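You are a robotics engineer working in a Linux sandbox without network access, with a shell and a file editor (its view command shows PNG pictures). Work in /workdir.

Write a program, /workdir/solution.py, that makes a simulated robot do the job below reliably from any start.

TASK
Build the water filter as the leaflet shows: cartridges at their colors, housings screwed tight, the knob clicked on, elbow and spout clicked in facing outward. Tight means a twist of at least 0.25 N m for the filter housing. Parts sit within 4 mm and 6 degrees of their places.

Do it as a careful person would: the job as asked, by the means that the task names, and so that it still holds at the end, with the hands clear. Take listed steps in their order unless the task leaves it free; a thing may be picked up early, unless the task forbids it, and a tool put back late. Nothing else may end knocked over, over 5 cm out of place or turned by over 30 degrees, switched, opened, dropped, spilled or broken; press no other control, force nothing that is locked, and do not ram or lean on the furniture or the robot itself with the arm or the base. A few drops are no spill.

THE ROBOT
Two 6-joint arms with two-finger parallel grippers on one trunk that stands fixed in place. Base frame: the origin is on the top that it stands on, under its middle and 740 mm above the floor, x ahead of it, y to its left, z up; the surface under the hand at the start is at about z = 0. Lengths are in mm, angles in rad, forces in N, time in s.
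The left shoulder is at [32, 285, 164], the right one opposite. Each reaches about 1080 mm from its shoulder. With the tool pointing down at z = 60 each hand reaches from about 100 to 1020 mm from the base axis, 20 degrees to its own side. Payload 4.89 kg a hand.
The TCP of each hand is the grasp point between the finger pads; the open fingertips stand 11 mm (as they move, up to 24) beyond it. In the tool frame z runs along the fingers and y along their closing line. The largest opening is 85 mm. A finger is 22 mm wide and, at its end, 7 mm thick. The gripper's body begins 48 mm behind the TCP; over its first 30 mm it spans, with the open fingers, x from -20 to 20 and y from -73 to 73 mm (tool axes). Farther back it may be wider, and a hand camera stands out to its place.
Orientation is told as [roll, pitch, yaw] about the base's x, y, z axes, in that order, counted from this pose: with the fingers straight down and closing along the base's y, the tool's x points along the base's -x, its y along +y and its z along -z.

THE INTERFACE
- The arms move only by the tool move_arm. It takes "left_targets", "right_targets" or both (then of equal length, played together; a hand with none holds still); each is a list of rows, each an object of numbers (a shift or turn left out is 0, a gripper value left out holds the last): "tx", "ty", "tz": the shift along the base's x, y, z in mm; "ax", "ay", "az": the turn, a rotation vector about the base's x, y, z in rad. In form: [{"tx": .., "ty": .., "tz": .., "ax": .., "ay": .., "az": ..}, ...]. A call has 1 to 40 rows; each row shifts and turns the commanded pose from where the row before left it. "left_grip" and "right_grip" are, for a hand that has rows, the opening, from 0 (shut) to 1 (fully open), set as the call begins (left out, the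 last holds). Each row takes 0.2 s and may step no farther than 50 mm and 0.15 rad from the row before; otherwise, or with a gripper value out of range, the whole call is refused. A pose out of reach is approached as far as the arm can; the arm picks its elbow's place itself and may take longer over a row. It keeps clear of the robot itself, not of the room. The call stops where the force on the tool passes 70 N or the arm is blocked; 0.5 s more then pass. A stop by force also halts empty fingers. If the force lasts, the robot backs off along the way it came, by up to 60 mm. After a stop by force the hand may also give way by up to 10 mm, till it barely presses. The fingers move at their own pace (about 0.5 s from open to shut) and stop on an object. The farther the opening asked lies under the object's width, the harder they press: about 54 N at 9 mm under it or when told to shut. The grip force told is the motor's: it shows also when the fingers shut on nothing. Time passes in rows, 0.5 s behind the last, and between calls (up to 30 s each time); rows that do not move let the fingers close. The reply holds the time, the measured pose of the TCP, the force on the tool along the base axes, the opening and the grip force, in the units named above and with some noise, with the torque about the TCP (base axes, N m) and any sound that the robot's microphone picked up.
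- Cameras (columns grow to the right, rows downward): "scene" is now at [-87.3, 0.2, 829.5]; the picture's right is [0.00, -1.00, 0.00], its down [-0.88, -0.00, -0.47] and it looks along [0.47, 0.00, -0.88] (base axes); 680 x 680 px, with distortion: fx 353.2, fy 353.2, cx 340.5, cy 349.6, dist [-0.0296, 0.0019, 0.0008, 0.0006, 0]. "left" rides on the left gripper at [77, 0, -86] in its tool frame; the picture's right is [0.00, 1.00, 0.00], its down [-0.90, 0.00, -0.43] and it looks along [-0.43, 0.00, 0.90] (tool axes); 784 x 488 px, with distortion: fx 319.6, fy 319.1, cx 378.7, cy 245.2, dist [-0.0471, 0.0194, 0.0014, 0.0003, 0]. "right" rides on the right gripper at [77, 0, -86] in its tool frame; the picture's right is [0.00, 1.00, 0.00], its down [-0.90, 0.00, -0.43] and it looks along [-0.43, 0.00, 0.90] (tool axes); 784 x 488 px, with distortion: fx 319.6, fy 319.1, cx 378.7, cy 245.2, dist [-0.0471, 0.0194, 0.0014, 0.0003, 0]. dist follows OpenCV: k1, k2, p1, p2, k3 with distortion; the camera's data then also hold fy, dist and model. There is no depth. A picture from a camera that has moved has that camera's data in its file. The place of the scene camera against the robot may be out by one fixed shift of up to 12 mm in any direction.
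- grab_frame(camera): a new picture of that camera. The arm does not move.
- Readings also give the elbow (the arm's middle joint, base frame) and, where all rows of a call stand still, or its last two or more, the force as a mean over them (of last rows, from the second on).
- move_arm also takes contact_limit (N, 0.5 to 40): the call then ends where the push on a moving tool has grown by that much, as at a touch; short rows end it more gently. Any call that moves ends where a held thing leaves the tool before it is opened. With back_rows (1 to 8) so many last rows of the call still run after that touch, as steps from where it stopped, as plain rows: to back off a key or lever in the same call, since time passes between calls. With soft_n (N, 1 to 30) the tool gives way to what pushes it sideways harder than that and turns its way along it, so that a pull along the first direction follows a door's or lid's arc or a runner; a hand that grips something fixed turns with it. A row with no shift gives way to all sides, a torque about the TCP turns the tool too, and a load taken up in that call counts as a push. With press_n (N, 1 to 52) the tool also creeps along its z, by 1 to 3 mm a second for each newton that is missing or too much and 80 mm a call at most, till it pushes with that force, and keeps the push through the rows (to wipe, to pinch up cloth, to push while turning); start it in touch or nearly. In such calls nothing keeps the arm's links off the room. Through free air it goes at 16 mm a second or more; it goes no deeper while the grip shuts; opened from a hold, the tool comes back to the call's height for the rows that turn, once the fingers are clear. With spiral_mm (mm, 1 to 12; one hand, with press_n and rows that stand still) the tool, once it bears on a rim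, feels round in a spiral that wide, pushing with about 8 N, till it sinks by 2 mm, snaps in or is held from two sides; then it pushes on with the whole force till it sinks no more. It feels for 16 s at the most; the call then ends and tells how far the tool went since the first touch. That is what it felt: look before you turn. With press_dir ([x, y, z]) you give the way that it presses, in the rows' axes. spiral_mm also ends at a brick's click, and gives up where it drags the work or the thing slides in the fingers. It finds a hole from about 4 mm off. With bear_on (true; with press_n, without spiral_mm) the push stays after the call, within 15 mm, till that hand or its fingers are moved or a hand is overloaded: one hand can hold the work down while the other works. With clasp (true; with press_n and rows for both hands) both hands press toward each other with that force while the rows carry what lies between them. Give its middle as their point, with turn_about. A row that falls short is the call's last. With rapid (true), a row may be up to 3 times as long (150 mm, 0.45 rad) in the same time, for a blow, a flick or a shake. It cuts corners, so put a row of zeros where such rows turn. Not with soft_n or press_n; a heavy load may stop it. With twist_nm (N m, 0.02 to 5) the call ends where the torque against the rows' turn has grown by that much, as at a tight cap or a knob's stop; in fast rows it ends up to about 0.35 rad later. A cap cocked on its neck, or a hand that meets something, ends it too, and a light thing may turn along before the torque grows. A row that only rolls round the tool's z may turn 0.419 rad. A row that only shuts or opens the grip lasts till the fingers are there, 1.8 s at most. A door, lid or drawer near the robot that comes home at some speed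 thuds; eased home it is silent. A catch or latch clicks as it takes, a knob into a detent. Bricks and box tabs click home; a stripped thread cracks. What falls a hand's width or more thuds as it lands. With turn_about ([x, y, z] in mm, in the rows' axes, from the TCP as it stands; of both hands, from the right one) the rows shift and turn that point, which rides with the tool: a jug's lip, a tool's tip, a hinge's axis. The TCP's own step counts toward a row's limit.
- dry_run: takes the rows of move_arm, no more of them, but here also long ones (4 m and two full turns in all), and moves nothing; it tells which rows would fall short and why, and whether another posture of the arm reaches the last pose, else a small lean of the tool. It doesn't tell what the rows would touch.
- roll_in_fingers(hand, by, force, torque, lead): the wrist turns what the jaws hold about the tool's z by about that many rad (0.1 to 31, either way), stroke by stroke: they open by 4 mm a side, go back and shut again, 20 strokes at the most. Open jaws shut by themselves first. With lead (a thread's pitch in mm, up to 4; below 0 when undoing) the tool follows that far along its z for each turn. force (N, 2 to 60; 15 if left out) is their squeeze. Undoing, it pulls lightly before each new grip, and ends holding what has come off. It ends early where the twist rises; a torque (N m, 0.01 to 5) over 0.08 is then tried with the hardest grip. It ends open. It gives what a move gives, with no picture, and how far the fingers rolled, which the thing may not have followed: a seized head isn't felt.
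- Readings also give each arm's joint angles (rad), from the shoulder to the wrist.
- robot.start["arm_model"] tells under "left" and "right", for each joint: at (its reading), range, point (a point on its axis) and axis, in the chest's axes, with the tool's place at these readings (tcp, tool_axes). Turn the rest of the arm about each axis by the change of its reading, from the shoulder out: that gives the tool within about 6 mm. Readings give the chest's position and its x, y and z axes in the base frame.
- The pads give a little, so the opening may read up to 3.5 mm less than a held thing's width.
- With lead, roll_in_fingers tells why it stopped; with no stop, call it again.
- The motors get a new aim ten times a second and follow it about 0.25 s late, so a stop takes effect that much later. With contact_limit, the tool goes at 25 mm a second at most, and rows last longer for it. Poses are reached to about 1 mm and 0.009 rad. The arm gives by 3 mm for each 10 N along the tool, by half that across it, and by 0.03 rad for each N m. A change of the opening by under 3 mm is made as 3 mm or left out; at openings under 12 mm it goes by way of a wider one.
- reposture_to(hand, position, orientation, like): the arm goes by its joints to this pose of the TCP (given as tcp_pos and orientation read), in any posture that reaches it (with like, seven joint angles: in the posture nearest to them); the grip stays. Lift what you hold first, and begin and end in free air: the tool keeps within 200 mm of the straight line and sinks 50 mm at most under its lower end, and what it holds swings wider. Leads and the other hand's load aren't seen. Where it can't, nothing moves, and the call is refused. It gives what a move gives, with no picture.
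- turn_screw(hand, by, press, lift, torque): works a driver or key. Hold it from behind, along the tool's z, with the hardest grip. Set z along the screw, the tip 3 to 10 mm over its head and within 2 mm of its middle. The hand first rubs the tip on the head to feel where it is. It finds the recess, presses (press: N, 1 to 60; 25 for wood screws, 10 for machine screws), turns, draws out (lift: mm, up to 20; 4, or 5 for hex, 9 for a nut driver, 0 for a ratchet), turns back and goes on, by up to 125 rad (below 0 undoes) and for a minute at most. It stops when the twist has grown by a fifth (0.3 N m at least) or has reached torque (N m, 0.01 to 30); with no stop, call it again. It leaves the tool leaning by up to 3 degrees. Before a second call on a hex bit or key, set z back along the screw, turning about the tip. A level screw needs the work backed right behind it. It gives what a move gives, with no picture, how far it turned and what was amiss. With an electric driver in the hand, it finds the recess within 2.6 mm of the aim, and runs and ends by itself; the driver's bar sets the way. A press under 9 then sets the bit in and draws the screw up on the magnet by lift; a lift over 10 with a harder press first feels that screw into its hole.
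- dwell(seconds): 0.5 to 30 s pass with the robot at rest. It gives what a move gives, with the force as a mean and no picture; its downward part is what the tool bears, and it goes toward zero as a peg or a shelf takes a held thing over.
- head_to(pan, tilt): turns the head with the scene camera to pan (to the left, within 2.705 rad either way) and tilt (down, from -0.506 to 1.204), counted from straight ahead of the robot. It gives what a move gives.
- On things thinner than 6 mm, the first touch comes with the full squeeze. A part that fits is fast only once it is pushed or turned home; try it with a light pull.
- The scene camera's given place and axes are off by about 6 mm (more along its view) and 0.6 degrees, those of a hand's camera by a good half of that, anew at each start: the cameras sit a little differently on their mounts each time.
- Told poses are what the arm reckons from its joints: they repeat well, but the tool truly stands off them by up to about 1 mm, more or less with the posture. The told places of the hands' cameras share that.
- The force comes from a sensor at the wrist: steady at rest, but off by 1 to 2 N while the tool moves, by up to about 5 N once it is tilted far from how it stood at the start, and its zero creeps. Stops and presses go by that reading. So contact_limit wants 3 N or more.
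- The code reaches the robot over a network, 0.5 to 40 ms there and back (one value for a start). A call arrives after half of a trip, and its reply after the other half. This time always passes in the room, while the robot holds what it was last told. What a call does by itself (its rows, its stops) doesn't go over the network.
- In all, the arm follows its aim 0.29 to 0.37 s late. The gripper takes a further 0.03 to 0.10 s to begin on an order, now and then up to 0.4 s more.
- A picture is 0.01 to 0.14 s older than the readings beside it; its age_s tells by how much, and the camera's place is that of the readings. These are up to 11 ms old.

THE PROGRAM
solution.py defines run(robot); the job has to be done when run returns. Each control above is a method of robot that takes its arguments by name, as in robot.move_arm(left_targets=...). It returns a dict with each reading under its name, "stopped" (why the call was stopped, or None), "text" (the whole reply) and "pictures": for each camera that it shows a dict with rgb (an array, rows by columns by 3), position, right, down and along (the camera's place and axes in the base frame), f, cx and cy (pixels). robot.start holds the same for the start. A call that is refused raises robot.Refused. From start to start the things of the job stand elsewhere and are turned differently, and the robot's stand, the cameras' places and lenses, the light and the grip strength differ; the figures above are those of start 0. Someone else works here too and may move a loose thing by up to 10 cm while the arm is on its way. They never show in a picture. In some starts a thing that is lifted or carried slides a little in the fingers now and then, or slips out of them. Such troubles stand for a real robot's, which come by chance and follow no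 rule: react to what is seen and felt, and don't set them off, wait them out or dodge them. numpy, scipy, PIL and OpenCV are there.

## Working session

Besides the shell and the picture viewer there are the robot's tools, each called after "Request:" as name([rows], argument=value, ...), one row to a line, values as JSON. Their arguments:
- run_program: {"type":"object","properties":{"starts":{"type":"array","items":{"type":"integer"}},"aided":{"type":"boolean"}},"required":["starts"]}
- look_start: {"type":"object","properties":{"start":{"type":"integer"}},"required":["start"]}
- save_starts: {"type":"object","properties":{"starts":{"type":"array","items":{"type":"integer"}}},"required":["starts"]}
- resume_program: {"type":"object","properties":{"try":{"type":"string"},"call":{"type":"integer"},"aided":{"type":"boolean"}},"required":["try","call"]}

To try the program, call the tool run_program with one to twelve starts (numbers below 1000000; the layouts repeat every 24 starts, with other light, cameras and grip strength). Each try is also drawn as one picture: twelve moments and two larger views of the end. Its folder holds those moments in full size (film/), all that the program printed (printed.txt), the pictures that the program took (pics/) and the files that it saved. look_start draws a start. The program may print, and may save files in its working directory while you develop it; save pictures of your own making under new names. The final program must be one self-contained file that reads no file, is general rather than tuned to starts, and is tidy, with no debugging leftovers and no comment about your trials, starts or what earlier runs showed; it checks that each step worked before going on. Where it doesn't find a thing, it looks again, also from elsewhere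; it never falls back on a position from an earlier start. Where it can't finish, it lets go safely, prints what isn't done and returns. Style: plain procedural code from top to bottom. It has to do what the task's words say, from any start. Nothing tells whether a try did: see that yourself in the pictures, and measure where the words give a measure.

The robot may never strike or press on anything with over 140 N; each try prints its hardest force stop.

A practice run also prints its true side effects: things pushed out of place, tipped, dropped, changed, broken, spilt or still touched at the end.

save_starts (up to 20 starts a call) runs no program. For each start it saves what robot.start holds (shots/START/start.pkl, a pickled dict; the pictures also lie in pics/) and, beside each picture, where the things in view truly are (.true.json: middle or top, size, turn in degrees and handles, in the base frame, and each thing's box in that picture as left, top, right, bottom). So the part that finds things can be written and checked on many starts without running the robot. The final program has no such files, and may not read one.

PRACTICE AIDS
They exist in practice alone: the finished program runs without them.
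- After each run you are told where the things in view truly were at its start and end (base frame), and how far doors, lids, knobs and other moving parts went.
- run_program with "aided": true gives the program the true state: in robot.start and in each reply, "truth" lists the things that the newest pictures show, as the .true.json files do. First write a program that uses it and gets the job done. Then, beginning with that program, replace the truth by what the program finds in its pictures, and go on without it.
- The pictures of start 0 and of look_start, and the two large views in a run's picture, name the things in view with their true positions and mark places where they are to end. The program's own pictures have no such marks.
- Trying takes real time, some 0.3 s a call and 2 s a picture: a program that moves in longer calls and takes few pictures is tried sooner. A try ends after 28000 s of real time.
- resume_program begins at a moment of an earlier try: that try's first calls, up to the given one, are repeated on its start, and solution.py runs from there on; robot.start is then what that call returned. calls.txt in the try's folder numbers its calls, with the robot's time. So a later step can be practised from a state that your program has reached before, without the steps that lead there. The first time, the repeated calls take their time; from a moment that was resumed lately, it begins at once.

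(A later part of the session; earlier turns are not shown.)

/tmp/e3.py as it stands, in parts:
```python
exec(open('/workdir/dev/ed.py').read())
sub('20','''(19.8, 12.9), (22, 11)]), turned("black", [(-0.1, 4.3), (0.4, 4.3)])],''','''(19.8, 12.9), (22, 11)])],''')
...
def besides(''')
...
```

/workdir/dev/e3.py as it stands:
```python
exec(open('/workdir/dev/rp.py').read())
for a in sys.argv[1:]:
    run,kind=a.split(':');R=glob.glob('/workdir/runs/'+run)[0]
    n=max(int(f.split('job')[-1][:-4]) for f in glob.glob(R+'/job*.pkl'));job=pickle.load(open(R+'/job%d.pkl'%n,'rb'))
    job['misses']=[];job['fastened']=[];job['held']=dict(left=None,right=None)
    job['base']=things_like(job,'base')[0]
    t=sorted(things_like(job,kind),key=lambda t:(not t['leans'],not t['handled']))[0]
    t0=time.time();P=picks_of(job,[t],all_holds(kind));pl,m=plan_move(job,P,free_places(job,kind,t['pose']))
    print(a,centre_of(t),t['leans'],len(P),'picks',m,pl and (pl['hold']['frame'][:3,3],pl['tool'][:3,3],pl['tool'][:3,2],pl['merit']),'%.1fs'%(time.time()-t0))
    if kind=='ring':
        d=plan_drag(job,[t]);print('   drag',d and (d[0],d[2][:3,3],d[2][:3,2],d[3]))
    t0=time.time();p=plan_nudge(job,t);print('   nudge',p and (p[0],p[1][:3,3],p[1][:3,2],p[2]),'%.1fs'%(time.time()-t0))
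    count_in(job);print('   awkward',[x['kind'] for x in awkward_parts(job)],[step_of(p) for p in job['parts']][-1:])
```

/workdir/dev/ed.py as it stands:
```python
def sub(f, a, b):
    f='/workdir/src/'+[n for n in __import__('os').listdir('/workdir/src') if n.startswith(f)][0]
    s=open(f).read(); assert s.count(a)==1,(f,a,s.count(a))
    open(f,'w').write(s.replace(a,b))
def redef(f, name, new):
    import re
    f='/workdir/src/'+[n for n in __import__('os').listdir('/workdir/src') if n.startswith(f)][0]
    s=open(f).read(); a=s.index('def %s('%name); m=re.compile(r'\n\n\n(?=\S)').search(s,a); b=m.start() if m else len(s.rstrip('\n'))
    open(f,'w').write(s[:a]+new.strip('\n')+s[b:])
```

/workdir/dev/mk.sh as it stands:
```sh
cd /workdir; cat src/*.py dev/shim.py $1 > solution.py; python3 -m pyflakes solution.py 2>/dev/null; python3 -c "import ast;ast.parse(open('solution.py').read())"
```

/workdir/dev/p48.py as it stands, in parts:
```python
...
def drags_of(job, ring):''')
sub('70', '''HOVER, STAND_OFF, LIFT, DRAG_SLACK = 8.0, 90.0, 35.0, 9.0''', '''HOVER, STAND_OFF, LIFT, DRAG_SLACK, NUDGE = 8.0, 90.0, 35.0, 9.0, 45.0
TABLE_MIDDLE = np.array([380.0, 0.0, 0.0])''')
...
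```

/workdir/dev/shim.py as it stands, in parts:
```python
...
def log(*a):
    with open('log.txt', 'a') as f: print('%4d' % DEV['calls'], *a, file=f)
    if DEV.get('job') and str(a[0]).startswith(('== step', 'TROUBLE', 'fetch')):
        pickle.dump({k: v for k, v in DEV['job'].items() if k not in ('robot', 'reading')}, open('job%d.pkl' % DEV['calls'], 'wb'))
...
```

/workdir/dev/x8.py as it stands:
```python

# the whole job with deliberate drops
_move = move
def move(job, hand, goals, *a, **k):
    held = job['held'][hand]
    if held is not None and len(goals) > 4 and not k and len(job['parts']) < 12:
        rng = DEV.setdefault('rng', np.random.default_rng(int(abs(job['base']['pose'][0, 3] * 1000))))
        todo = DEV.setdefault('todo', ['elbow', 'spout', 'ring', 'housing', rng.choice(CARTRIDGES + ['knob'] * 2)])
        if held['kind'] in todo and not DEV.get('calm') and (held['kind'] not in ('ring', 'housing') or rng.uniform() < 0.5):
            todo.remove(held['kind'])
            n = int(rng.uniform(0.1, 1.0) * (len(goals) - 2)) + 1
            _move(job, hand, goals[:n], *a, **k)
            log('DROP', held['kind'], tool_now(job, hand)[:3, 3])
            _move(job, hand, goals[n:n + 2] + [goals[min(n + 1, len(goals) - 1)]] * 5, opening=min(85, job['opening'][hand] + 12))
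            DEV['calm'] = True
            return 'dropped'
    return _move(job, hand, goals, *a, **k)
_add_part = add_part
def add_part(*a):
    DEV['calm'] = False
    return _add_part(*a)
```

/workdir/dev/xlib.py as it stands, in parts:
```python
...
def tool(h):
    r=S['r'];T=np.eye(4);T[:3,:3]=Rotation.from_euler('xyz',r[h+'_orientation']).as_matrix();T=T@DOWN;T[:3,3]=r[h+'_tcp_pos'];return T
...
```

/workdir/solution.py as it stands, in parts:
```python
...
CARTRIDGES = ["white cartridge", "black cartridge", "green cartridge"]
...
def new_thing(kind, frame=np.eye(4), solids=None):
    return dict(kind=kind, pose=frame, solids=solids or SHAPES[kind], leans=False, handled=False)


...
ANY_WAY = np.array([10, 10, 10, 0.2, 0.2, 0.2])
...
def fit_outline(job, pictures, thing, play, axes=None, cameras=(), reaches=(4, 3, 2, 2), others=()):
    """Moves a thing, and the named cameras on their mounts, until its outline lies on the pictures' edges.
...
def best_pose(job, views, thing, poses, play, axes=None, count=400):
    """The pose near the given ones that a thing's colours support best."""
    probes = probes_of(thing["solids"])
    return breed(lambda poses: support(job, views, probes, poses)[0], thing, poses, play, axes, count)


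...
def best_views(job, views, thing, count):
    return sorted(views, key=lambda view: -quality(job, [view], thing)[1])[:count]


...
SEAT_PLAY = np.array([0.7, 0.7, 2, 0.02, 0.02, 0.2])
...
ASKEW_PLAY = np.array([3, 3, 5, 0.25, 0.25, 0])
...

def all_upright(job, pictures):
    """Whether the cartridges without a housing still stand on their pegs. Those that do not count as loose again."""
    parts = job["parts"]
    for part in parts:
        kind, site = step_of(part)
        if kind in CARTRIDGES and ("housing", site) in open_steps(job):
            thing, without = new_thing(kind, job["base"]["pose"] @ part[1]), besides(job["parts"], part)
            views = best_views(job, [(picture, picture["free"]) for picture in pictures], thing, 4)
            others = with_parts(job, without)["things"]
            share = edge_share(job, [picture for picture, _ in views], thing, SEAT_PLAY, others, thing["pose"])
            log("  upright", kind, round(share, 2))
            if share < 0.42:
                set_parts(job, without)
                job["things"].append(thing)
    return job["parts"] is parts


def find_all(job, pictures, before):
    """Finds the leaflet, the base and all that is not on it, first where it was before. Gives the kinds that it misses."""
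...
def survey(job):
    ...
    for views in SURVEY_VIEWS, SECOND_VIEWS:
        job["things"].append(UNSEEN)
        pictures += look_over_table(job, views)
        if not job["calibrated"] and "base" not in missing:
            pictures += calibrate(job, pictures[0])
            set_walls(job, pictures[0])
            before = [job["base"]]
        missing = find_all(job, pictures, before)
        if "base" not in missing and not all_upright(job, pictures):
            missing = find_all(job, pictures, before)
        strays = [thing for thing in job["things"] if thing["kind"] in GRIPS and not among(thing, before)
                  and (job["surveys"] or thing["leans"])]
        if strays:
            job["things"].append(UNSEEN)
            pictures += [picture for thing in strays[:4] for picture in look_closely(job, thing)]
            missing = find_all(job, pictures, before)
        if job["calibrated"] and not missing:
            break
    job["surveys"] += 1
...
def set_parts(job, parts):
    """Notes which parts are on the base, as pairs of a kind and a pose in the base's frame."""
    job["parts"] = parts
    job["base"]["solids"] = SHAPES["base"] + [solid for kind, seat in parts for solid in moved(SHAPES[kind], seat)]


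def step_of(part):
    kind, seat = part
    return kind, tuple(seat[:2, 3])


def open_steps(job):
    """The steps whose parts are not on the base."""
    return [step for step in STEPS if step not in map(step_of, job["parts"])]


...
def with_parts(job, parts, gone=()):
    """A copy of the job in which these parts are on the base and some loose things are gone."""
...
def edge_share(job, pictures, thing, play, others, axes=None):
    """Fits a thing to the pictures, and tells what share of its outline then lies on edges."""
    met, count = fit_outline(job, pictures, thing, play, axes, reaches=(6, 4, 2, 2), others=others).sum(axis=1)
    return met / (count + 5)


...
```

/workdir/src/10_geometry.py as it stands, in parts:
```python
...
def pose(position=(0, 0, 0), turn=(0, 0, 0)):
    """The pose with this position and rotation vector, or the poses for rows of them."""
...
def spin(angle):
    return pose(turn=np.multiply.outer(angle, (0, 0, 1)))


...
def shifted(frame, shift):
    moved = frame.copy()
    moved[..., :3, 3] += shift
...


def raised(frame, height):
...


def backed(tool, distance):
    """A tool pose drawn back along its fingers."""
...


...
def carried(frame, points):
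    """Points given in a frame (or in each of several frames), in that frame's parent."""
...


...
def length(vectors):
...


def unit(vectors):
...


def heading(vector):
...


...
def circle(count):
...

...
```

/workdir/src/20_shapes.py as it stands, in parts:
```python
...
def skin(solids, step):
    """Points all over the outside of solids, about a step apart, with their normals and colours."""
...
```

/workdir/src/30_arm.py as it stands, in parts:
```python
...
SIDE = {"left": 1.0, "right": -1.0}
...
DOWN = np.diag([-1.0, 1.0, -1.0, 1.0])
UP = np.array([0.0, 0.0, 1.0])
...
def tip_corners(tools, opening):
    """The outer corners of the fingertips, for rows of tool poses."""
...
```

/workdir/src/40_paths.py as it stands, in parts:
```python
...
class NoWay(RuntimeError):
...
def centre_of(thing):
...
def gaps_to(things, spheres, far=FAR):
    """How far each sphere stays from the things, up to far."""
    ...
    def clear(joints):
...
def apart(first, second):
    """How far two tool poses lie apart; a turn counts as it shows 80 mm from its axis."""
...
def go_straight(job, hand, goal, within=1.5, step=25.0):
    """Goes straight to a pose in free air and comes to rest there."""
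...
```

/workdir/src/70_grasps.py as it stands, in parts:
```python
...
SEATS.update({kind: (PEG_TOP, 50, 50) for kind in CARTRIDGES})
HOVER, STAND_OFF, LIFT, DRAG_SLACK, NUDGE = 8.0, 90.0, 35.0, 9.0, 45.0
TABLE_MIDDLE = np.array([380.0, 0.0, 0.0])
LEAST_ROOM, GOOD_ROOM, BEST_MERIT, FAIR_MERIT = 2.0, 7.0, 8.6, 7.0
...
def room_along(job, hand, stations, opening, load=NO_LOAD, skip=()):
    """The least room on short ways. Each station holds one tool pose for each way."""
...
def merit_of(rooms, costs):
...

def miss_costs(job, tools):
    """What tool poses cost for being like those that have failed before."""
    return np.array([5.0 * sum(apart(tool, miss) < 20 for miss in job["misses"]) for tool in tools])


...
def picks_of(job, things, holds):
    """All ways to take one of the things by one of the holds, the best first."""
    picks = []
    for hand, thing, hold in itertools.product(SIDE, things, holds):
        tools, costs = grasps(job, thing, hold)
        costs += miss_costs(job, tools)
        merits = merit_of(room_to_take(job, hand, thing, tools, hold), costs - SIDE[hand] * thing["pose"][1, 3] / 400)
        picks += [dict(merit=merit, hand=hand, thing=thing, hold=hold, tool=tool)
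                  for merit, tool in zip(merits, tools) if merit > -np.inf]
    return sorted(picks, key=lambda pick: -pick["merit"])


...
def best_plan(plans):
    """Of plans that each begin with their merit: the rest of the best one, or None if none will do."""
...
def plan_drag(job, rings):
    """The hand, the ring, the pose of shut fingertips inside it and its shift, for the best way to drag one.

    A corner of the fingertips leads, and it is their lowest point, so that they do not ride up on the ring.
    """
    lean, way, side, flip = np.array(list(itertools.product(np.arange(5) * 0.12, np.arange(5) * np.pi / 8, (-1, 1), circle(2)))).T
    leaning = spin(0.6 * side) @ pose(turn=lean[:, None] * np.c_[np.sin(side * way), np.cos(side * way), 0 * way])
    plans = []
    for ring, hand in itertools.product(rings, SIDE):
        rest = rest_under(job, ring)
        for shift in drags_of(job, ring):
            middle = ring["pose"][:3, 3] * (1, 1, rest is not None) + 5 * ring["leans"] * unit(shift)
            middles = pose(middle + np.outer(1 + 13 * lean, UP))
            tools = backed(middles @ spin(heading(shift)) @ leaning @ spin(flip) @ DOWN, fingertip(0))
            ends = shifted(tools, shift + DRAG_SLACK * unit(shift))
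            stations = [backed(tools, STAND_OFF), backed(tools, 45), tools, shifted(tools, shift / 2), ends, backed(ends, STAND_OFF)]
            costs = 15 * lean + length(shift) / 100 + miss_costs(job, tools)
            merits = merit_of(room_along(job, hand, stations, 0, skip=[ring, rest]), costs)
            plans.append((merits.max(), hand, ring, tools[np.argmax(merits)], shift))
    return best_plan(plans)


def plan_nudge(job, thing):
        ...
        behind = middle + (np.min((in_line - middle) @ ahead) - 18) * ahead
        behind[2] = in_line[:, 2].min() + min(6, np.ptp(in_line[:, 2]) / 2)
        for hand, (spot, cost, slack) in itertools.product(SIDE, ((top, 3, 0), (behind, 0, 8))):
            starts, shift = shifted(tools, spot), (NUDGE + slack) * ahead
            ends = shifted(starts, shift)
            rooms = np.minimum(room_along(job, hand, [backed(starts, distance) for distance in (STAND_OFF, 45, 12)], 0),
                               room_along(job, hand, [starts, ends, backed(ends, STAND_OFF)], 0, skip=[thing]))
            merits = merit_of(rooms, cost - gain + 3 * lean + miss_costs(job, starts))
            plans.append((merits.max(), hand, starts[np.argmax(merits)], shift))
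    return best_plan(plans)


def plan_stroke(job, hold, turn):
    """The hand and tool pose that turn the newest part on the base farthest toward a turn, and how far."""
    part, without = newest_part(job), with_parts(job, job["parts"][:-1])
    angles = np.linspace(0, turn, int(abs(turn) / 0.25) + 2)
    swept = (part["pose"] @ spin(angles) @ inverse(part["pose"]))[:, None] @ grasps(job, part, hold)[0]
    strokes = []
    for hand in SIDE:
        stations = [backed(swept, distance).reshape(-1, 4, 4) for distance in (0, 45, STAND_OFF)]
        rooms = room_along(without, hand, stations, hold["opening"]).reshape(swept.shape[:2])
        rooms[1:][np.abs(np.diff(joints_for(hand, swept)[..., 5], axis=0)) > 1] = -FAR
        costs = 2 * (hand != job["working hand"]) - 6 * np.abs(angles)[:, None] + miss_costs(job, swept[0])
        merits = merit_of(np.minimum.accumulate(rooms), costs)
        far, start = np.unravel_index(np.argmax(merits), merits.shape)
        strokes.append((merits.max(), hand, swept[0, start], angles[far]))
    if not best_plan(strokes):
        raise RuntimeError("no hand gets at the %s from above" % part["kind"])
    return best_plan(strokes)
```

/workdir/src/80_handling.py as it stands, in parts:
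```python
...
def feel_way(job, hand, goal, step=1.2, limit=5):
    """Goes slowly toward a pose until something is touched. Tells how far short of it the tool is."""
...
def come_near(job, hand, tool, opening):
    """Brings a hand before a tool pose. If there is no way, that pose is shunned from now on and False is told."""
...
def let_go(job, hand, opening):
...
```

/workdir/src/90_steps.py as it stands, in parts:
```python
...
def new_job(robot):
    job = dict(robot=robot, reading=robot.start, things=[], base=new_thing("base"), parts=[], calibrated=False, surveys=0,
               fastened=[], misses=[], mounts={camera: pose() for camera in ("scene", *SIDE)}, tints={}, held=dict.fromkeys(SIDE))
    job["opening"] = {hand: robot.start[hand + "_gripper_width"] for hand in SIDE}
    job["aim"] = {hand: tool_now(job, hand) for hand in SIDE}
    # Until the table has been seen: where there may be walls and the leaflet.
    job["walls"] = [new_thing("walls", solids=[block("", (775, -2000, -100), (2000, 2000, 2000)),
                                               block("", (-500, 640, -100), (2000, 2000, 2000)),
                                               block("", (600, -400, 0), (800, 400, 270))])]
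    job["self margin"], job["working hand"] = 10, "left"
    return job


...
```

```bash
cd /workdir; for r in 048_start45 049_start35 050_start37; do echo == $r; grep -E "TROUBLE|DROP|survey|nudge|drag|aside|shift|count in|== step|fetch|no way" runs/$r/log.txt | sed 's/np.float64//g; s/array//g' | cut -c1-200; done; grep -A6 nudge runs/048_start45/log.txt | cut -c1-170 | head -40
```

```text
== 048_start45
  29 survey [] [('ring', ([ 244., -309.,   14.]), (1.0), False), ('elbow', ([ 135., -118.,   39.]), (-0.01), np.True_)]
  29 nudge elbow right [ 134.54 -118.89   39.62] [ 138.33 -125.43   77.33] [ -3.12 -44.89   0.  ] [ 0.19 -0.22 -0.96]
  58 survey [] [('elbow', ([ 134., -120.,   40.]), (-0.01), np.True_)]
  58 nudge elbow left [ 133.54 -120.49   39.77] [ 136.99 -127.29   77.49] [ -4.98 -44.72   0.  ] [ 0.18 -0.23 -0.96]
  87 survey [] [('elbow', ([ 134., -119.,   38.]), (-0.07), np.True_)]
  87 nudge elbow right [ 133.9  -118.83   39.71] [ 140.63 -124.96   77.19] [ 17.93 -41.28   0.  ] [ 0.27 -0.11 -0.96]
 117 survey [] [('elbow', ([ 133., -120.,   39.]), (-0.03), np.True_)]
 117 nudge elbow left [ 133.16 -119.9    38.56] [ 127.94 -134.6    74.54] [27.67 35.49  0.  ] [ 0.  0. -1.]
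 147 survey [] [('elbow', ([ 152., -128.,   38.]), (-0.16), np.True_)]
 147 nudge elbow right [ 135.49 -117.74   38.79] [ 139.45 -124.37   76.48] [ -2.08 -44.95   0.  ] [ 0.2  -0.22 -0.96]
 176 survey [] [('elbow', ([ 134., -119.,   42.]), (-0.07), np.True_)]
 176 nudge elbow left [ 134.81 -119.35   38.66] [ 138.42 -125.92   76.4 ] [ -3.79 -44.84   0.  ] [ 0.19 -0.23 -0.96]
 205 survey [] [('elbow', ([ 148., -130.,   43.]), (-0.05), np.True_)]
 205 == step 0 elbow 812.6
 205 TROUBLE there is no way to take the elbow | None [ 148.2 -129.6  213.9]
 221 survey [] []
 221 nudge elbow right [ 135.23 -118.31   38.77] [ 147.59 -119.02   77.97] [ -6.62 -44.51   0.  ] [ 0.18 -0.24 -0.96]
 251 survey [] [('elbow', ([ 136., -120.,   41.]), (0.07), np.True_)]
 251 nudge elbow right [ 134.8  -118.97   38.56] [ 129.12 -133.24   74.87] [28.62 34.73  0.  ] [ 0.  0. -1.]
 280 survey [] [('elbow', ([ 134., -116.,   42.]), (-0.05), np.True_)]
 280 nudge elbow right [ 135.83 -118.01   38.71] [ 148.41 -117.62   77.82] [ -2.15 -44.95   0.  ] [ 0.2  -0.22 -0.96]
 317 survey [] [('ring', ([ 237., -479.,   14.]), (1.0), False), ('elbow', ([ 136., -118.,   39.]), (-0.07), np.True_)]
 317 nudge elbow left [ 135.57 -117.92   38.98] [ 139.73 -124.56   76.63] [ -1.88 -44.96   0.  ] [ 0.2  -0.22 -0.96]
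 347 survey [] [('elbow', ([ 140., -121.,   37.]), (-0.09), np.True_)]
 347 nudge elbow left [ 138.71 -120.53   38.85] [ 141.74 -127.31   76.61] [ -7.17 -44.42   0.  ] [ 0.17 -0.24 -0.96]
 376 survey [] [('elbow', ([ 136., -119.,   43.]), (-0.05), np.True_)]
 376 nudge elbow left [ 137.75 -119.4    38.93] [ 146.85 -112.12   78.03] [ -3.01 -44.9    0.  ] [ 0.22  0.19 -0.96]
 411 survey [] [('ring', ([ 237., -477.,   15.]), (1.0), False), ('elbow', ([ 138., -120.,   37.]), (-0.41), True)]
 411 == step 0 elbow 1506.3
 411 TROUBLE there is no way to take the elbow | None [ 138.9 -119.9  206.7]
 427 survey [] []
 427 nudge elbow left [ 137.85 -118.75   38.55] [ 141.17 -125.26   76.33] [ -4.65 -44.76   0.  ] [ 0.19 -0.23 -0.96]
 455 survey [] [('elbow', ([ 154., -128.,   39.]), (0.13), np.True_)]
 455 nudge elbow left [ 136.4  -118.13   38.9 ] [ 133.02 -133.53   74.67] [23.16 38.58  0.  ] [ 0.  0. -1.]
 484 survey [] [('elbow', ([ 137., -115.,   46.]), (-0.0), np.True_)]
 484 nudge elbow right [ 138.82 -117.1    38.71] [157.8  -86.9   62.96] [-19.4  -49.32   0.  ] [ 0.12 -0.27 -0.96]
 515 survey [] [('elbow', ([ 126., -232.,    9.]), (0.0), False)]
 515 shift elbow -inf
 515 fetch elbow left [ 150.16 -233.26   10.97] lie [-0.99 -0.   -0.17] merit 6.8
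 533 == step 0 elbow 1899.7
 533 fetch elbow left [397.54 389.4   11.  ] lie [-0.72 -0.   -0.7 ] merit 6.7
== 049_start35
  29 survey [] [('ring', ([329.,  34.,  46.]), (0.88), True), ('spout', ([ 199., -160.,   10.]), (-0.08), False)]
  29 count in ring
  29 == step 2 ring 561.5
  29 fetch ring right [ 296.96 -143.28   12.05] lie [ 0.  0. -1.] merit 8.2
  43 TROUBLE the right arm was stopped on its way | stopped in row 16 (right hand): the held thing left the tool; the commanded pose is now the measured one [280.7  86.2 134.8]
  65 survey [] [('ring', ([307.,  79.,  44.]), (0.88), True)]
  65 put aside ring
  65 fetch ring right [307.58  81.66  41.65] lie [-0.  0. -1.] merit 5.1
 110 survey [] [('ring', ([ 380., -441.,    3.]), (1.0), False)]
 110 == step 2 ring 805.4
 110 fetch ring right [ 379.64 -441.09    0.04] lie [-0.  0. -1.] merit 9.7
 132 == step 3 ring 852.0
== 050_start37
  36 survey [] [('housing', ([303., 423.,  27.]), (-0.01), False), ('ring', ([ 307., -463.,   12.]), (0.94), True), ('spout', ([240., 100.,  10.]), (-0.08), False)]
  36 put aside ring
  36 fetch ring right [ 306.56 -463.61    8.12] lie [-0.  0. -1.] merit 7.5
  76 survey [] [('ring', ([380., -39.,   2.]), (1.0), False)]
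  76 == step 2 ring 767.6
  76 fetch ring right [380.1  -38.8   -0.03] lie [ 0. -0. -1.] merit 8.7
 139 == step 3 ring 886.8
 139 fetch ring left [ 260.52 -410.84   11.97] lie [ 0.  0. -1.] merit 6.8
  29 nudge elbow right [ 134.54 -118.89   39.62] [ 138.33 -125.43   77.33] [ -3.12 -44.89   0.  ] [ 0.19 -0.22 -0.96]
  33   feel [0.29 0.4  2.43] [-0.1, 0.2, 0.2] stopped in row 26 (right hand): the forc
  34   feel [0.22 0.49 0.3 ] [-0.3, 0.5, 0.0] 
  38   still base [ 286.88 -139.28   34.48] 0.89 0.7 0.1
  38   still leaflet [ 621.49 -103.72  133.08] 0.91 0.75 0.7
  38   still holder [ 483.24 -431.42   10.87] 0.91 0.77 0.8
  38   still rest [ 240.56 -392.95    5.91] 0.93 0.6 2.0
--
  58 nudge elbow left [ 133.54 -120.49   39.77] [ 136.99 -127.29   77.49] [ -4.98 -44.72   0.  ] [ 0.18 -0.23 -0.96]
  63   feel [-1.74  0.28  2.08] [-1.0, -1.1, 0.3] stopped in row 28 (left hand): the force
  64   feel [-0.12  0.82  0.3 ] [-0.4, -0.7, -0.7] 
  68   still base [ 287.02 -139.5    34.36] 0.9 0.68 0.1
  68   still leaflet [ 621.46 -103.93  133.09] 0.91 0.75 0.8
  68   still holder [ 483.08 -431.57   10.86] 0.9 0.73 1.1
  68   still rest [ 240.43 -394.51    5.86] 0.93 0.56 0.6
--
  87 nudge elbow right [ 133.9  -118.83   39.71] [ 140.63 -124.96   77.19] [ 17.93 -41.28   0.  ] [ 0.27 -0.11 -0.96]
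  91   feel [-1.46  0.29  2.37] [-0.5, -0.3, 0.2] stopped in row 29 (right hand): the forc
  92   feel [-0.43 -0.52  0.5 ] [0.1, 0.2, 0.2] 
  96   still base [ 286.89 -139.43   34.3 ] 0.89 0.68 0.2
  96   still leaflet [ 621.93 -103.59  133.08] 0.9 0.75 1.2
  96   still holder [ 482.97 -431.41   10.8 ] 0.9 0.75 0.9
  96   still rest [ 240.55 -394.12    5.82] 0.93 0.57 0.4
--
 117 nudge elbow left [ 133.16 -119.9    38.56] [ 127.94 -134.6    74.54] [27.67 35.49  0.  ] [ 0.  0. -1.]
 122   feel [-0.14 -0.1   4.56] [0.3, -0.4, 0.0] stopped in row 28 (left hand): the force
 123   feel [-1.07  0.51  0.5 ] [-0.3, -0.2, -0.3] 
 127   still base [ 286.9  -139.47   34.22] 0.89 0.68 0.2
 127   still leaflet [ 621.84 -103.23  133.13] 0.91 0.75 1.1
 127   still holder [ 482.92 -431.4    10.68] 0.91 0.75 0.5
 127   still rest [ 240.79 -394.82    5.82] 0.92 0.61 0.6
--
 147 nudge elbow right [ 135.49 -117.74   38.79] [ 139.45 -124.37   76.48] [ -2.08 -44.95   0.  ] [ 0.2  -0.22 -0.96]
 151   feel [-0.05 -0.07  3.48] [0.7, -0.4, 0.2] stopped in row 27 (right hand): the forc
 152   feel [ 0.48 -0.15  0.2 ] [0.2, -0.1, 0.0] 
 156   still base [ 286.85 -139.34   34.15] 0.9 0.68 0.3
 156   still leaflet [ 621.44 -103.5   133.16] 0.91 0.75 0.7
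 156   still holder [ 482.9  -431.28   10.68] 0.89 0.75 0.8
 156   still rest [ 240.71 -394.29    5.79] 0.87 0.6 0.8
--
```

```bash
cd /workdir; cat > dev/p49.py <<'E'
exec(open('/workdir/dev/ed.py').read())
redef('70', 'plan_nudge', '''
def nudge_spots(points, ahead):
    """Where fingertips may start to shift a part with these skin points: low or high behind it, or just behind its top."""
    middle = points.mean(axis=0)
    in_line = points[np.abs((points - middle) @ np.cross(UP, ahead)) < 12]
    spots = [(points[np.argmax(points[:, 2] - length((points - middle + 9 * ahead)[:, :2]))], 0.0, 8.0)]
    for share, slack in itertools.product((0.25, 0.6), (5.0, 12.0)):
        height = in_line[:, 2].min() + share * min(np.ptp(in_line[:, 2]), 60)
        back = np.min((in_line[in_line[:, 2] >= height] - middle) @ ahead) - 11 - slack
        spots.append((np.append((middle + back * ahead)[:2], height), slack, 2 * share))
    return spots


def plan_nudge(job, thing):
    """The hand, the pose of shut fingertips and their shift, for the best way to slide or roll a part clear."""
    points, others = carried(thing["pose"], skin(thing["solids"], 5)[0]), besides(job["things"], thing) + job["walls"]
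    lean, way, turn = np.array(list(itertools.product((0, 0.3, 0.6, 0.9), circle(8), circle(4)))).T
    leaning = pose(turn=lean[:, None] * np.c_[np.cos(way), np.sin(way), 0 * way]) @ spin(turn) @ DOWN
    # The fingertips' lowest edge is what comes to a spot.
    corners = tip_corners(leaning, 0)
    lowest = corners[..., 2:] < corners[..., 2:].min(axis=1, keepdims=True) + 1
    leaning = shifted(leaning, -np.sum(corners * lowest, axis=1) / lowest.sum(axis=1))
    plans = []
    for angle, far in itertools.product(circle(12) + heading(thing["pose"][:3, 2]), (25, 45)):
        ahead = np.array([np.cos(angle), np.sin(angle), 0])
        gaps = gaps_to(others, np.insert(points + np.linspace(0, far, 5)[:, None, None] * ahead, 3, 0, axis=2))
        if gaps.min() < min(gaps[0].min(), 0) - 2:
            continue
        gain = (gaps[-1].mean() - gaps[0].mean()) / 2 + far / 10 * ahead @ unit(TABLE_MIDDLE - centre_of(thing))
        for hand, (spot, slack, cost) in itertools.product(SIDE, nudge_spots(points, ahead)):
            starts, shift = pose(spot) @ spin(angle) @ leaning, (far + slack) * ahead
            costs = cost - gain + 3 * lean + miss_costs(starts, job["nudges"])
            hopeful = BEST_MERIT + 0.4 - costs > max([-np.inf] + [plan[0] for plan in plans])
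            if hopeful.any():
                starts, ends = starts[hopeful], shifted(starts[hopeful], shift)
                coming = [backed(starts, distance) for distance in (STAND_OFF, 45, 0 if slack else 12)]
                going = [starts, shifted(starts, shift / 2), ends, backed(ends, STAND_OFF)]
                rooms = np.minimum(room_along(job, hand, coming, 0), room_along(job, hand, going, 0, skip=[thing]))
                merits = merit_of(rooms, costs[hopeful])
                plans.append((merits.max(), hand, starts[np.argmax(merits)], shift))
    return best_plan(plans)
''')
redef('70', 'miss_costs', '''
def miss_costs(tools, misses):
    """What tool poses cost for being like those that have failed before."""
    return np.array([5.0 * sum(apart(tool, miss) < 20 for miss in misses) for tool in tools])
''')
sub('70', 'costs += miss_costs(job, tools)', 'costs += miss_costs(tools, job["misses"])')
sub('70', 'length(shift) / 100 + miss_costs(job, tools)', 'length(shift) / 100 + miss_costs(tools, job["misses"])')
sub('70', 'miss_costs(job, swept[0])', 'miss_costs(swept[0], job["misses"])')
sub('70', 'HOVER, STAND_OFF, LIFT, DRAG_SLACK, NUDGE = 8.0, 90.0, 35.0, 9.0, 45.0', 'HOVER, STAND_OFF, LIFT, DRAG_SLACK = 8.0, 90.0, 35.0, 9.0')
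sub('70', 'costs = cost - gain + 3 * lean + miss_costs(starts, job["nudges"])',
 'costs = cost - gain + 3 * lean + 6 * sum(length(spot - other) < 8 for other in job["nudged at"])')
sub('70', 'plans.append((merits.max(), hand, starts[np.argmax(merits)], shift))\n    return best_plan(plans)\n\n\ndef plan_stroke',
          'plans.append((merits.max(), hand, starts[np.argmax(merits)], shift, spot))\n    return best_plan(plans)\n\n\ndef plan_stroke')
sub('70', '"""The hand, the pose of shut fingertips and their shift, for the best way to slide or roll a part clear."""',
 '"""The hand, the pose of shut fingertips, their shift and their spot, for the best way to slide or roll a part clear."""')
redef('80', 'nudge', '''
def nudge(job, thing, hand, tool, shift, spot):
    """Pushes a part along with shut fingertips; where they land on it, they press lightly and take it with them."""
    thing["handled"] = True
    job["nudged at"].append(spot)
    log("nudge", thing["kind"], hand, centre_of(thing), spot, shift, tool[:3, 2])
    if not come_near(job, hand, tool, 0):
        return
    go_straight(job, hand, backed(tool, 20))
    feel_way(job, hand, backed(tool, -3), 0.8, 4)
    if job["reading"]["stopped"]:
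        feel_way(job, hand, raised(job["aim"][hand], -2.5), 0.8, 15)
    feel_way(job, hand, shifted(job["aim"][hand], shift), 3, 15)
    let_go(job, hand, 0)
''')
sub('90', '''job["self margin"], job["working hand"] = 10, "left"''', '''job["self margin"], job["working hand"], job["nudged at"] = 10, "left", []''')
E
python3 dev/p49.py; sed -i "s/job\['fastened'\]=\[\];/job['fastened']=[];job['nudged at']=[];/; s/p\[1\]\[:3,3\],p\[1\]\[:3,2\],p\[2\]/p[3],p[1][:3,2],p[2]/" dev/e3.py; python3 dev/e3.py 047_start45:elbow 047_start47:knob 047_start37:ring 047_start56:housing | grep -E "nudge|start"; sh dev/mk.sh dev/x9.py
```

```text
047_start45:elbow [ 135.33 -118.73   38.97] True 0 picks -inf None 0.2s
   nudge ('right', array([165.75, -84.54,  43.29]), array([ 0.29,  0.05, -0.96]), array([-32.94, -46.52,   0.  ])) 7.9s
047_start47:knob [437.3   12.61  13.  ] False 3 picks 4.869477733135787 (array([0., 0., 1.]), array([444.73,  19.29,  25.68]), array([ 0.,  0., -1.]), np.float64(4.269479682024809)) 0.5s
   nudge ('right', array([438.5 ,   7.15,  24.95]), array([ 0.16, -0.77, -0.62]), array([-9.28, 44.03,  0.  ])) 48.4s
047_start37:ring [ 306.09 -463.22   10.41] True 73 picks 16.32929099398284 (array([0. , 0. , 2.5]), array([ 320.43, -439.28,   27.77]), array([-0.27, -0.11, -0.96]), np.float64(7.7292909939828425)) 0.3s
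   nudge ('left', array([ 275.95, -501.89,   12.13]), array([ 0.07, -0.56, -0.83]), array([35.04, 44.96,  0.  ])) 2.8s
047_start56:housing [711.85 327.18  27.16] False 0 picks -inf None 0.1s
   nudge ('left', array([701.1 , 406.59,  33.27]), array([ 0.29,  0.04, -0.96]), array([  7.65, -56.48,   0.  ])) 8.4s
```

```bash
cd /workdir; cat > dev/p50.py <<'E'
exec(open('/workdir/dev/ed.py').read())
sub('70', '''np.linspace(0, far, 5)[:, None, None] * ahead, 3, 0, axis=2))''', '''np.linspace(0, far, 5)[:, None, None] * ahead, 3, 0, axis=2), 25.0)''')
sub('70', '''gain = (gaps[-1].mean() - gaps[0].mean()) / 2 + far / 10 *''', '''gain = 2 * (gaps[-1].mean() - gaps[0].mean()) + far / 20 *''')
sub('70', '''            if hopeful.any():
''', '''            hopeful[hopeful] = room_along(job, hand, [starts[hopeful]], 0, skip=[thing]) >= LEAST_ROOM
            if hopeful.any():
''')
sub('70', '''[:, :2]))], 0.0, 8.0)]''', '''[:, :2]))], 0.0, 6.0)]''')
E
python3 dev/p50.py; python3 dev/e3.py 047_start45:elbow 047_start47:knob 047_start37:ring 047_start56:housing | grep -E "nudge|start|Error"; sh dev/mk.sh dev/x9.py
```

```text
047_start45:elbow [ 135.33 -118.73   38.97] True 0 picks -inf None 0.2s
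   nudge ('right', array([165.75, -84.54,  43.29]), array([ 0.29,  0.05, -0.96]), array([-32.94, -46.52,   0.  ])) 3.5s
047_start47:knob [437.3   12.61  13.  ] False 3 picks 4.869477733135787 (array([0., 0., 1.]), array([444.73,  19.29,  25.68]), array([ 0.,  0., -1.]), np.float64(4.269479682024809)) 0.4s
   nudge ('right', array([438.5 ,   7.15,  24.95]), array([ 0.16, -0.77, -0.62]), array([-9.28, 44.03,  0.  ])) 10.9s
047_start37:ring [ 306.09 -463.22   10.41] True 73 picks 16.32929099398284 (array([0. , 0. , 2.5]), array([ 320.43, -439.28,   27.77]), array([-0.27, -0.11, -0.96]), np.float64(7.7292909939828425)) 0.2s
   nudge ('left', array([ 289.77, -479.65,   18.37]), array([ 0.04, -0.29, -0.96]), array([27.66, 35.49,  0.  ])) 1.8s
047_start56:housing [711.85 327.18  27.16] False 0 picks -inf None 0.1s
   nudge ('left', array([717.81, 333.72,  51.99]), array([ 0.56, -0.07, -0.83]), array([-35.6 , -27.52,   0.  ])) 2.0s
```

Request:
resume_program(try="047_start56", call=595, aided=true)

```text
start 56: the program crashed; ended at 2130 s after 263 calls; force stops 0; side effects: none; picture: runs/051_start56/film.png
truly, at the start (base frame, mm): water filter base middle [276.0, -30.0, 33.0], turned -141.0 degrees; white filter cartridge middle [215.0, 268.0, 45.0], turned -78.0 degrees; black filter cartridge middle [199.0, 422.0, 45.0], turned 157.0 degrees; green filter cartridge middle [315.0, 337.0, 45.0], turned 85.0 degrees; filter housing middle [434.0, 244.0, 28.0], turned -130.0 degrees; filter housing middle [479.0, 379.0, 28.0], turned 122.0 degrees; filter housing middle [548.0, 264.0, 28.0], turned -64.0 degrees; inlet elbow middle [454.0, -238.0, 9.0], turned -15.0 degrees; flow knob middle [332.0, -258.0, 11.0], turned -162.0 degrees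; filter spout middle [582.0, -399.0, 10.0], turned -58.0 degrees; water filter leaflet middle [621.0, -22.0, 133.0], turned -91.0 degrees; spout holder middle [447.0, -345.0, 11.0], turned -90.0 degrees
truly, at the end (base frame, mm): water filter base middle [276.0, -27.0, 33.0], turned -141.0 degrees; white filter cartridge middle [354.0, 36.0, 95.0], turned -95.0 degrees; black filter cartridge middle [283.0, -20.0, 95.0], turned 93.0 degrees; green filter cartridge middle [214.0, -77.0, 95.0], turned -8.0 degrees; filter housing middle [284.0, -21.0, 92.0], turned -99.0 degrees; filter housing middle [214.0, -77.0, 92.0], turned 169.0 degrees; filter housing middle [354.0, 36.0, 92.0], turned 80.0 degrees; flow knob middle [332.0, -258.0, 11.0], turned -162.0 degrees; filter spout middle [582.0, -399.0, 10.0], turned -58.0 degrees; seal rest middle [185.0, -351.0, 6.0], turned -64.0 degrees; spout holder middle [447.0, -345.0, 11.0], turned -90.0 degrees; water filter leaflet middle [619.0, -32.0, 133.0], turned -91.0 degrees
/workdir/runs/047_start56/job595.pkl
Trouble: there is no room to put down the housing. Looking again.
enough
```

Request:
resume_program(try="047_start47", call=401, aided=true)

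```text
start 47: the program crashed; ended at 1513 s after 175 calls; force stops 0; side effects: none; picture: runs/052_start47/film.png
truly, at the start (base frame, mm): water filter base middle [280.0, 44.0, 33.0], turned 145.0 degrees; seal ring middle [249.0, -190.0, 15.0], turned -88.0 degrees; white filter cartridge middle [244.0, 251.0, 45.0], turned -92.0 degrees; seal ring middle [252.0, -274.0, 15.0], turned -88.0 degrees; seal ring middle [255.0, -358.0, 15.0], turned -88.0 degrees; green filter cartridge middle [201.0, 362.0, 45.0], turned 53.0 degrees; filter housing middle [389.0, 326.0, 28.0], turned 128.0 degrees; filter housing middle [361.0, 482.0, 28.0], turned 16.0 degrees; filter housing middle [498.0, 496.0, 28.0], turned -4.0 degrees; inlet elbow middle [530.0, -181.0, 9.0], turned 100.0 degrees; flow knob middle [313.0, -197.0, 11.0], turned 61.0 degrees; filter spout middle [456.0, -380.0, 10.0], turned 36.0 degrees; water filter leaflet middle [603.0, 91.0, 133.0], turned -84.0 degrees; spout holder middle [447.0, -245.0, 11.0], turned -90.0 degrees; seal rest middle [252.0, -274.0, 6.0], turned -88.0 degrees
truly, at the end (base frame, mm): water filter base middle [280.0, 43.0, 33.0], turned 145.0 degrees; seal ring middle [288.0, 37.0, 33.0], turned -87.0 degrees; white filter cartridge middle [361.0, -15.0, 95.0], turned 73.0 degrees; seal ring middle [361.0, -16.0, 33.0], turned -53.0 degrees; black filter cartridge middle [288.0, 37.0, 95.0], turned -20.0 degrees; seal ring middle [214.0, 89.0, 33.0], turned -13.0 degrees; green filter cartridge middle [214.0, 90.0, 95.0], turned 46.0 degrees; filter housing middle [389.0, 326.0, 28.0], turned 128.0 degrees; filter housing middle [361.0, 482.0, 28.0], turned 16.0 degrees; filter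 housing middle [201.0, 320.0, 57.0], turned -59.0 degrees; inlet elbow middle [419.0, -56.0, 55.0], turned 145.0 degrees; flow knob middle [313.0, -197.0, 11.0], turned 61.0 degrees; filter spout middle [200.0, -82.0, 10.0], turned 45.0 degrees; spout holder middle [447.0, -245.0, 11.0], turned -90.0 degrees; seal rest middle [252.0, -274.0, 6.0], turned -88.0 degrees; water filter leaflet middle [603.0, 91.0, 133.0], turned -84.0 degrees
/workdir/runs/047_start47/job401.pkl
Trouble: the white cartridge is not where it was. Looking again.
Trouble: the white cartridge does not come up. Looking again.
enough
```

```bash
cd /workdir; for r in $(ls runs | tail -2); do echo == $r; grep -E "TROUBLE|DROP|survey|nudge|drag|aside|shift|count in|== step|fetch|no way|upright" runs/$r/log.txt | sed 's/np.float64//g; s/array//g' | cut -c1-200;  grep -A4 nudge runs/$r/log.txt | cut -c1-170 | head -20; done
```

```text
== 051_start56
  17   upright green cartridge 0.63
  17 survey [] []
  17 nudge housing left [711.76 326.84  27.19] [717.75 333.36  52.02] [-35.74 -27.35   0.  ] [ 0.56 -0.07 -0.83]
  42   upright green cartridge 0.66
  49 survey [] [('housing', ([699., 307.,  27.]), (-0.01), False)]
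  49 nudge housing left [699.6  307.17  27.21] [687.56 386.4   33.33] [  5.56 -36.58   0.  ] [ 0.29  0.04 -0.96]
  71   upright green cartridge 0.64
  78 survey [] [('housing', ([703., 282.,  27.]), (-0.01), False)]
  78 nudge housing left [703.74 281.49  27.19] [731.27 352.25  32.37] [-10.98 -27.92   0.  ] [ 0.53 -0.21 -0.83]
 100   upright green cartridge 0.61
 107 survey [] [('housing', ([693., 262.,  27.]), (-0.01), False)]
 107 nudge housing left [694.72 261.42  27.19] [723.23 339.78  14.17] [-12.77 -34.73   0.  ] [ 0.53 -0.19 -0.83]
 129   upright green cartridge 0.69
 136 survey [] [('housing', ([684., 236.,  27.]), (-0.01), False)]
 136 == step 9 housing 1792.4
 136 fetch housing left [696.71 180.04  27.91] lie [-0.93 -0.   -0.36] merit 7.5
 144   no way left [214.51 -77.59  44.5 ]
 144 TROUBLE there is no room to put down the housing | None [675.4 278.2  68.9]
 169   upright green cartridge 0.54
 176 survey [] [('housing', ([241., 179.,  27.]), (-0.01), False)]
 176 == step 9 housing 1904.9
 176 fetch housing left [183.74 179.21  27.68] lie [-0.72 -0.   -0.7 ] merit 6.2
  17 nudge housing left [711.76 326.84  27.19] [717.75 333.36  52.02] [-35.74 -27.35   0.  ] [ 0.56 -0.07 -0.83]
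  22   feel [-0.54 -0.87  0.61] [-0.3, -1.7, 6.0] 
  23   feel [-0.1  -1.12 -1.19] [0.0, -2.0, 2.1] 
  27   still base [278.82 -25.9   75.58] 0.49 0.68 1.0
  27   still leaflet [598.45 -22.25 132.97] 0.9 0.79 1.1
--
  49 nudge housing left [699.6  307.17  27.21] [687.56 386.4   33.33] [  5.56 -36.58   0.  ] [ 0.29  0.04 -0.96]
  53   feel [-0.22 -0.35 -0.37] [-0.8, -1.9, 1.8] 
  54   feel [-0.77 -0.67 -0.87] [-0.9, -1.2, 0.7] 
  58   still base [278.98 -25.74  75.71] 0.49 0.67 0.8
  58   still leaflet [598.6  -21.82 133.02] 0.9 0.79 1.1
--
  78 nudge housing left [703.74 281.49  27.19] [731.27 352.25  32.37] [-10.98 -27.92   0.  ] [ 0.53 -0.21 -0.83]
  82   feel [-0.29 -0.76 -1.31] [-1.0, -1.1, 2.4] 
  83   feel [-0.12  1.12  0.3 ] [-0.5, -0.6, 2.1] 
  87   still base [279.49 -25.63  75.72] 0.49 0.67 0.8
  87   still leaflet [598.85 -21.62 133.02] 0.9 0.8 1.3
--
 107 nudge housing left [694.72 261.42  27.19] [723.23 339.78  14.17] [-12.77 -34.73   0.  ] [ 0.53 -0.19 -0.83]
 111   feel [-0.7  -1.46 -1.91] [-0.3, -1.1, 2.1] 
== 052_start47
  18   upright white cartridge 0.3
  18   upright black cartridge 0.65
  18   upright green cartridge 0.66
  32 survey [] [('housing', ([378.,  73.,  46.]), (-0.39), True), ('white cartridge', ([373., -54.,  50.]), (0.06), np.True_)]
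  32 count in white cartridge
  32 put aside housing
  32 fetch housing left [350.41  27.38  67.56] lie [-0.84 -0.   -0.54] merit 5.0
  67   upright black cartridge 0.67
  67   upright green cartridge 0.66
  67   upright white cartridge 0.28
  81 survey [] [('housing', ([200., 318.,  57.]), (1.0), False), ('white cartridge', ([337., -50.,  82.]), (0.92), True)]
  81 put aside white cartridge
  81 fetch white cartridge right [360.57 -30.36  38.26] lie [ 0.  0. -1.] merit 7.5
  85 TROUBLE the white cartridge is not where it was | None [349.  -52.4 206.8]
 101   upright black cartridge 0.71
 101   upright green cartridge 0.63
 116   upright black cartridge 0.56
 116   upright green cartridge 0.57
 122 survey [] [('white cartridge', ([369., -40.,  96.]), (0.97), True)]
 122 put aside white cartridge
 122 fetch white cartridge right [369.22 -26.56  51.4 ] lie [ 0. -0. -1.] merit 7.4
 132 TROUBLE the white cartridge does not come up | None [357.4 -47.8 166.8]
 149   upright black cartridge 0.77
 149   upright green cartridge 0.68
 156 survey [] [('white cartridge', ([ 305., -125.,   19.]), (-0.0), False)]
 156 == step 4 white cartridge 1458.2
 156 fetch white cartridge right [279.4  -88.47  18.59] lie [-0.84 -0.   -0.54] merit 6.7
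```

```bash
cd /workdir; cat > dev/p51.py <<'E'
exec(open('/workdir/dev/ed.py').read())
redef('60', 'all_upright', '''
def knocked_cartridges(job, pictures):
    """Gives the cartridges that no longer stand upright on their pegs, and takes them off the list of parts."""
    knocked = []
    for part in job["parts"]:
        kind, site = step_of(part)
        if kind in CARTRIDGES and ("housing", site) in open_steps(job):
            thing, without = new_thing(kind, job["base"]["pose"] @ part[1]), besides(job["parts"], part)
            views = best_views(job, [(picture, picture["free"]) for picture in pictures], thing, 4)
            shown, others = [picture for picture, _ in views], with_parts(job, without)["things"]
            share = edge_share(job, shown, dict(thing), SEAT_PLAY, others, thing["pose"])
            log("  upright", kind, round(share, 2))
            if share < 0.42:
                thing.update(pose=best_pose(job, views, thing, thing["pose"][None], ASKEW_PLAY, thing["pose"]), leans=True)
                fit_outline(job, shown, thing, ANY_WAY, reaches=(6, 4, 2, 2), others=others)
                set_parts(job, without)
                knocked.append(thing)
    return knocked
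''')
sub('60', '''        if "base" not in missing and not all_upright(job, pictures):
            missing = find_all(job, pictures, before)
''', '''        knocked = [] if "base" in missing else knocked_cartridges(job, pictures)
        if knocked:
            before += knocked
            missing = find_all(job, pictures, before)
''')
E
python3 dev/p51.py; sh dev/mk.sh dev/x8.py; rm -rf runs/03[3-9]* runs/04[0-5]*/pics runs/04[0-5]*/film; grep -n "troubles" solution.py
```

```text
2234:    job, troubles = new_job(robot), []
2236:    while steps_left(job) and troubles.count(steps_left(job)[0]) < 8 and len(troubles) < 20:
2243:            troubles.append(steps_left(job)[0])
```

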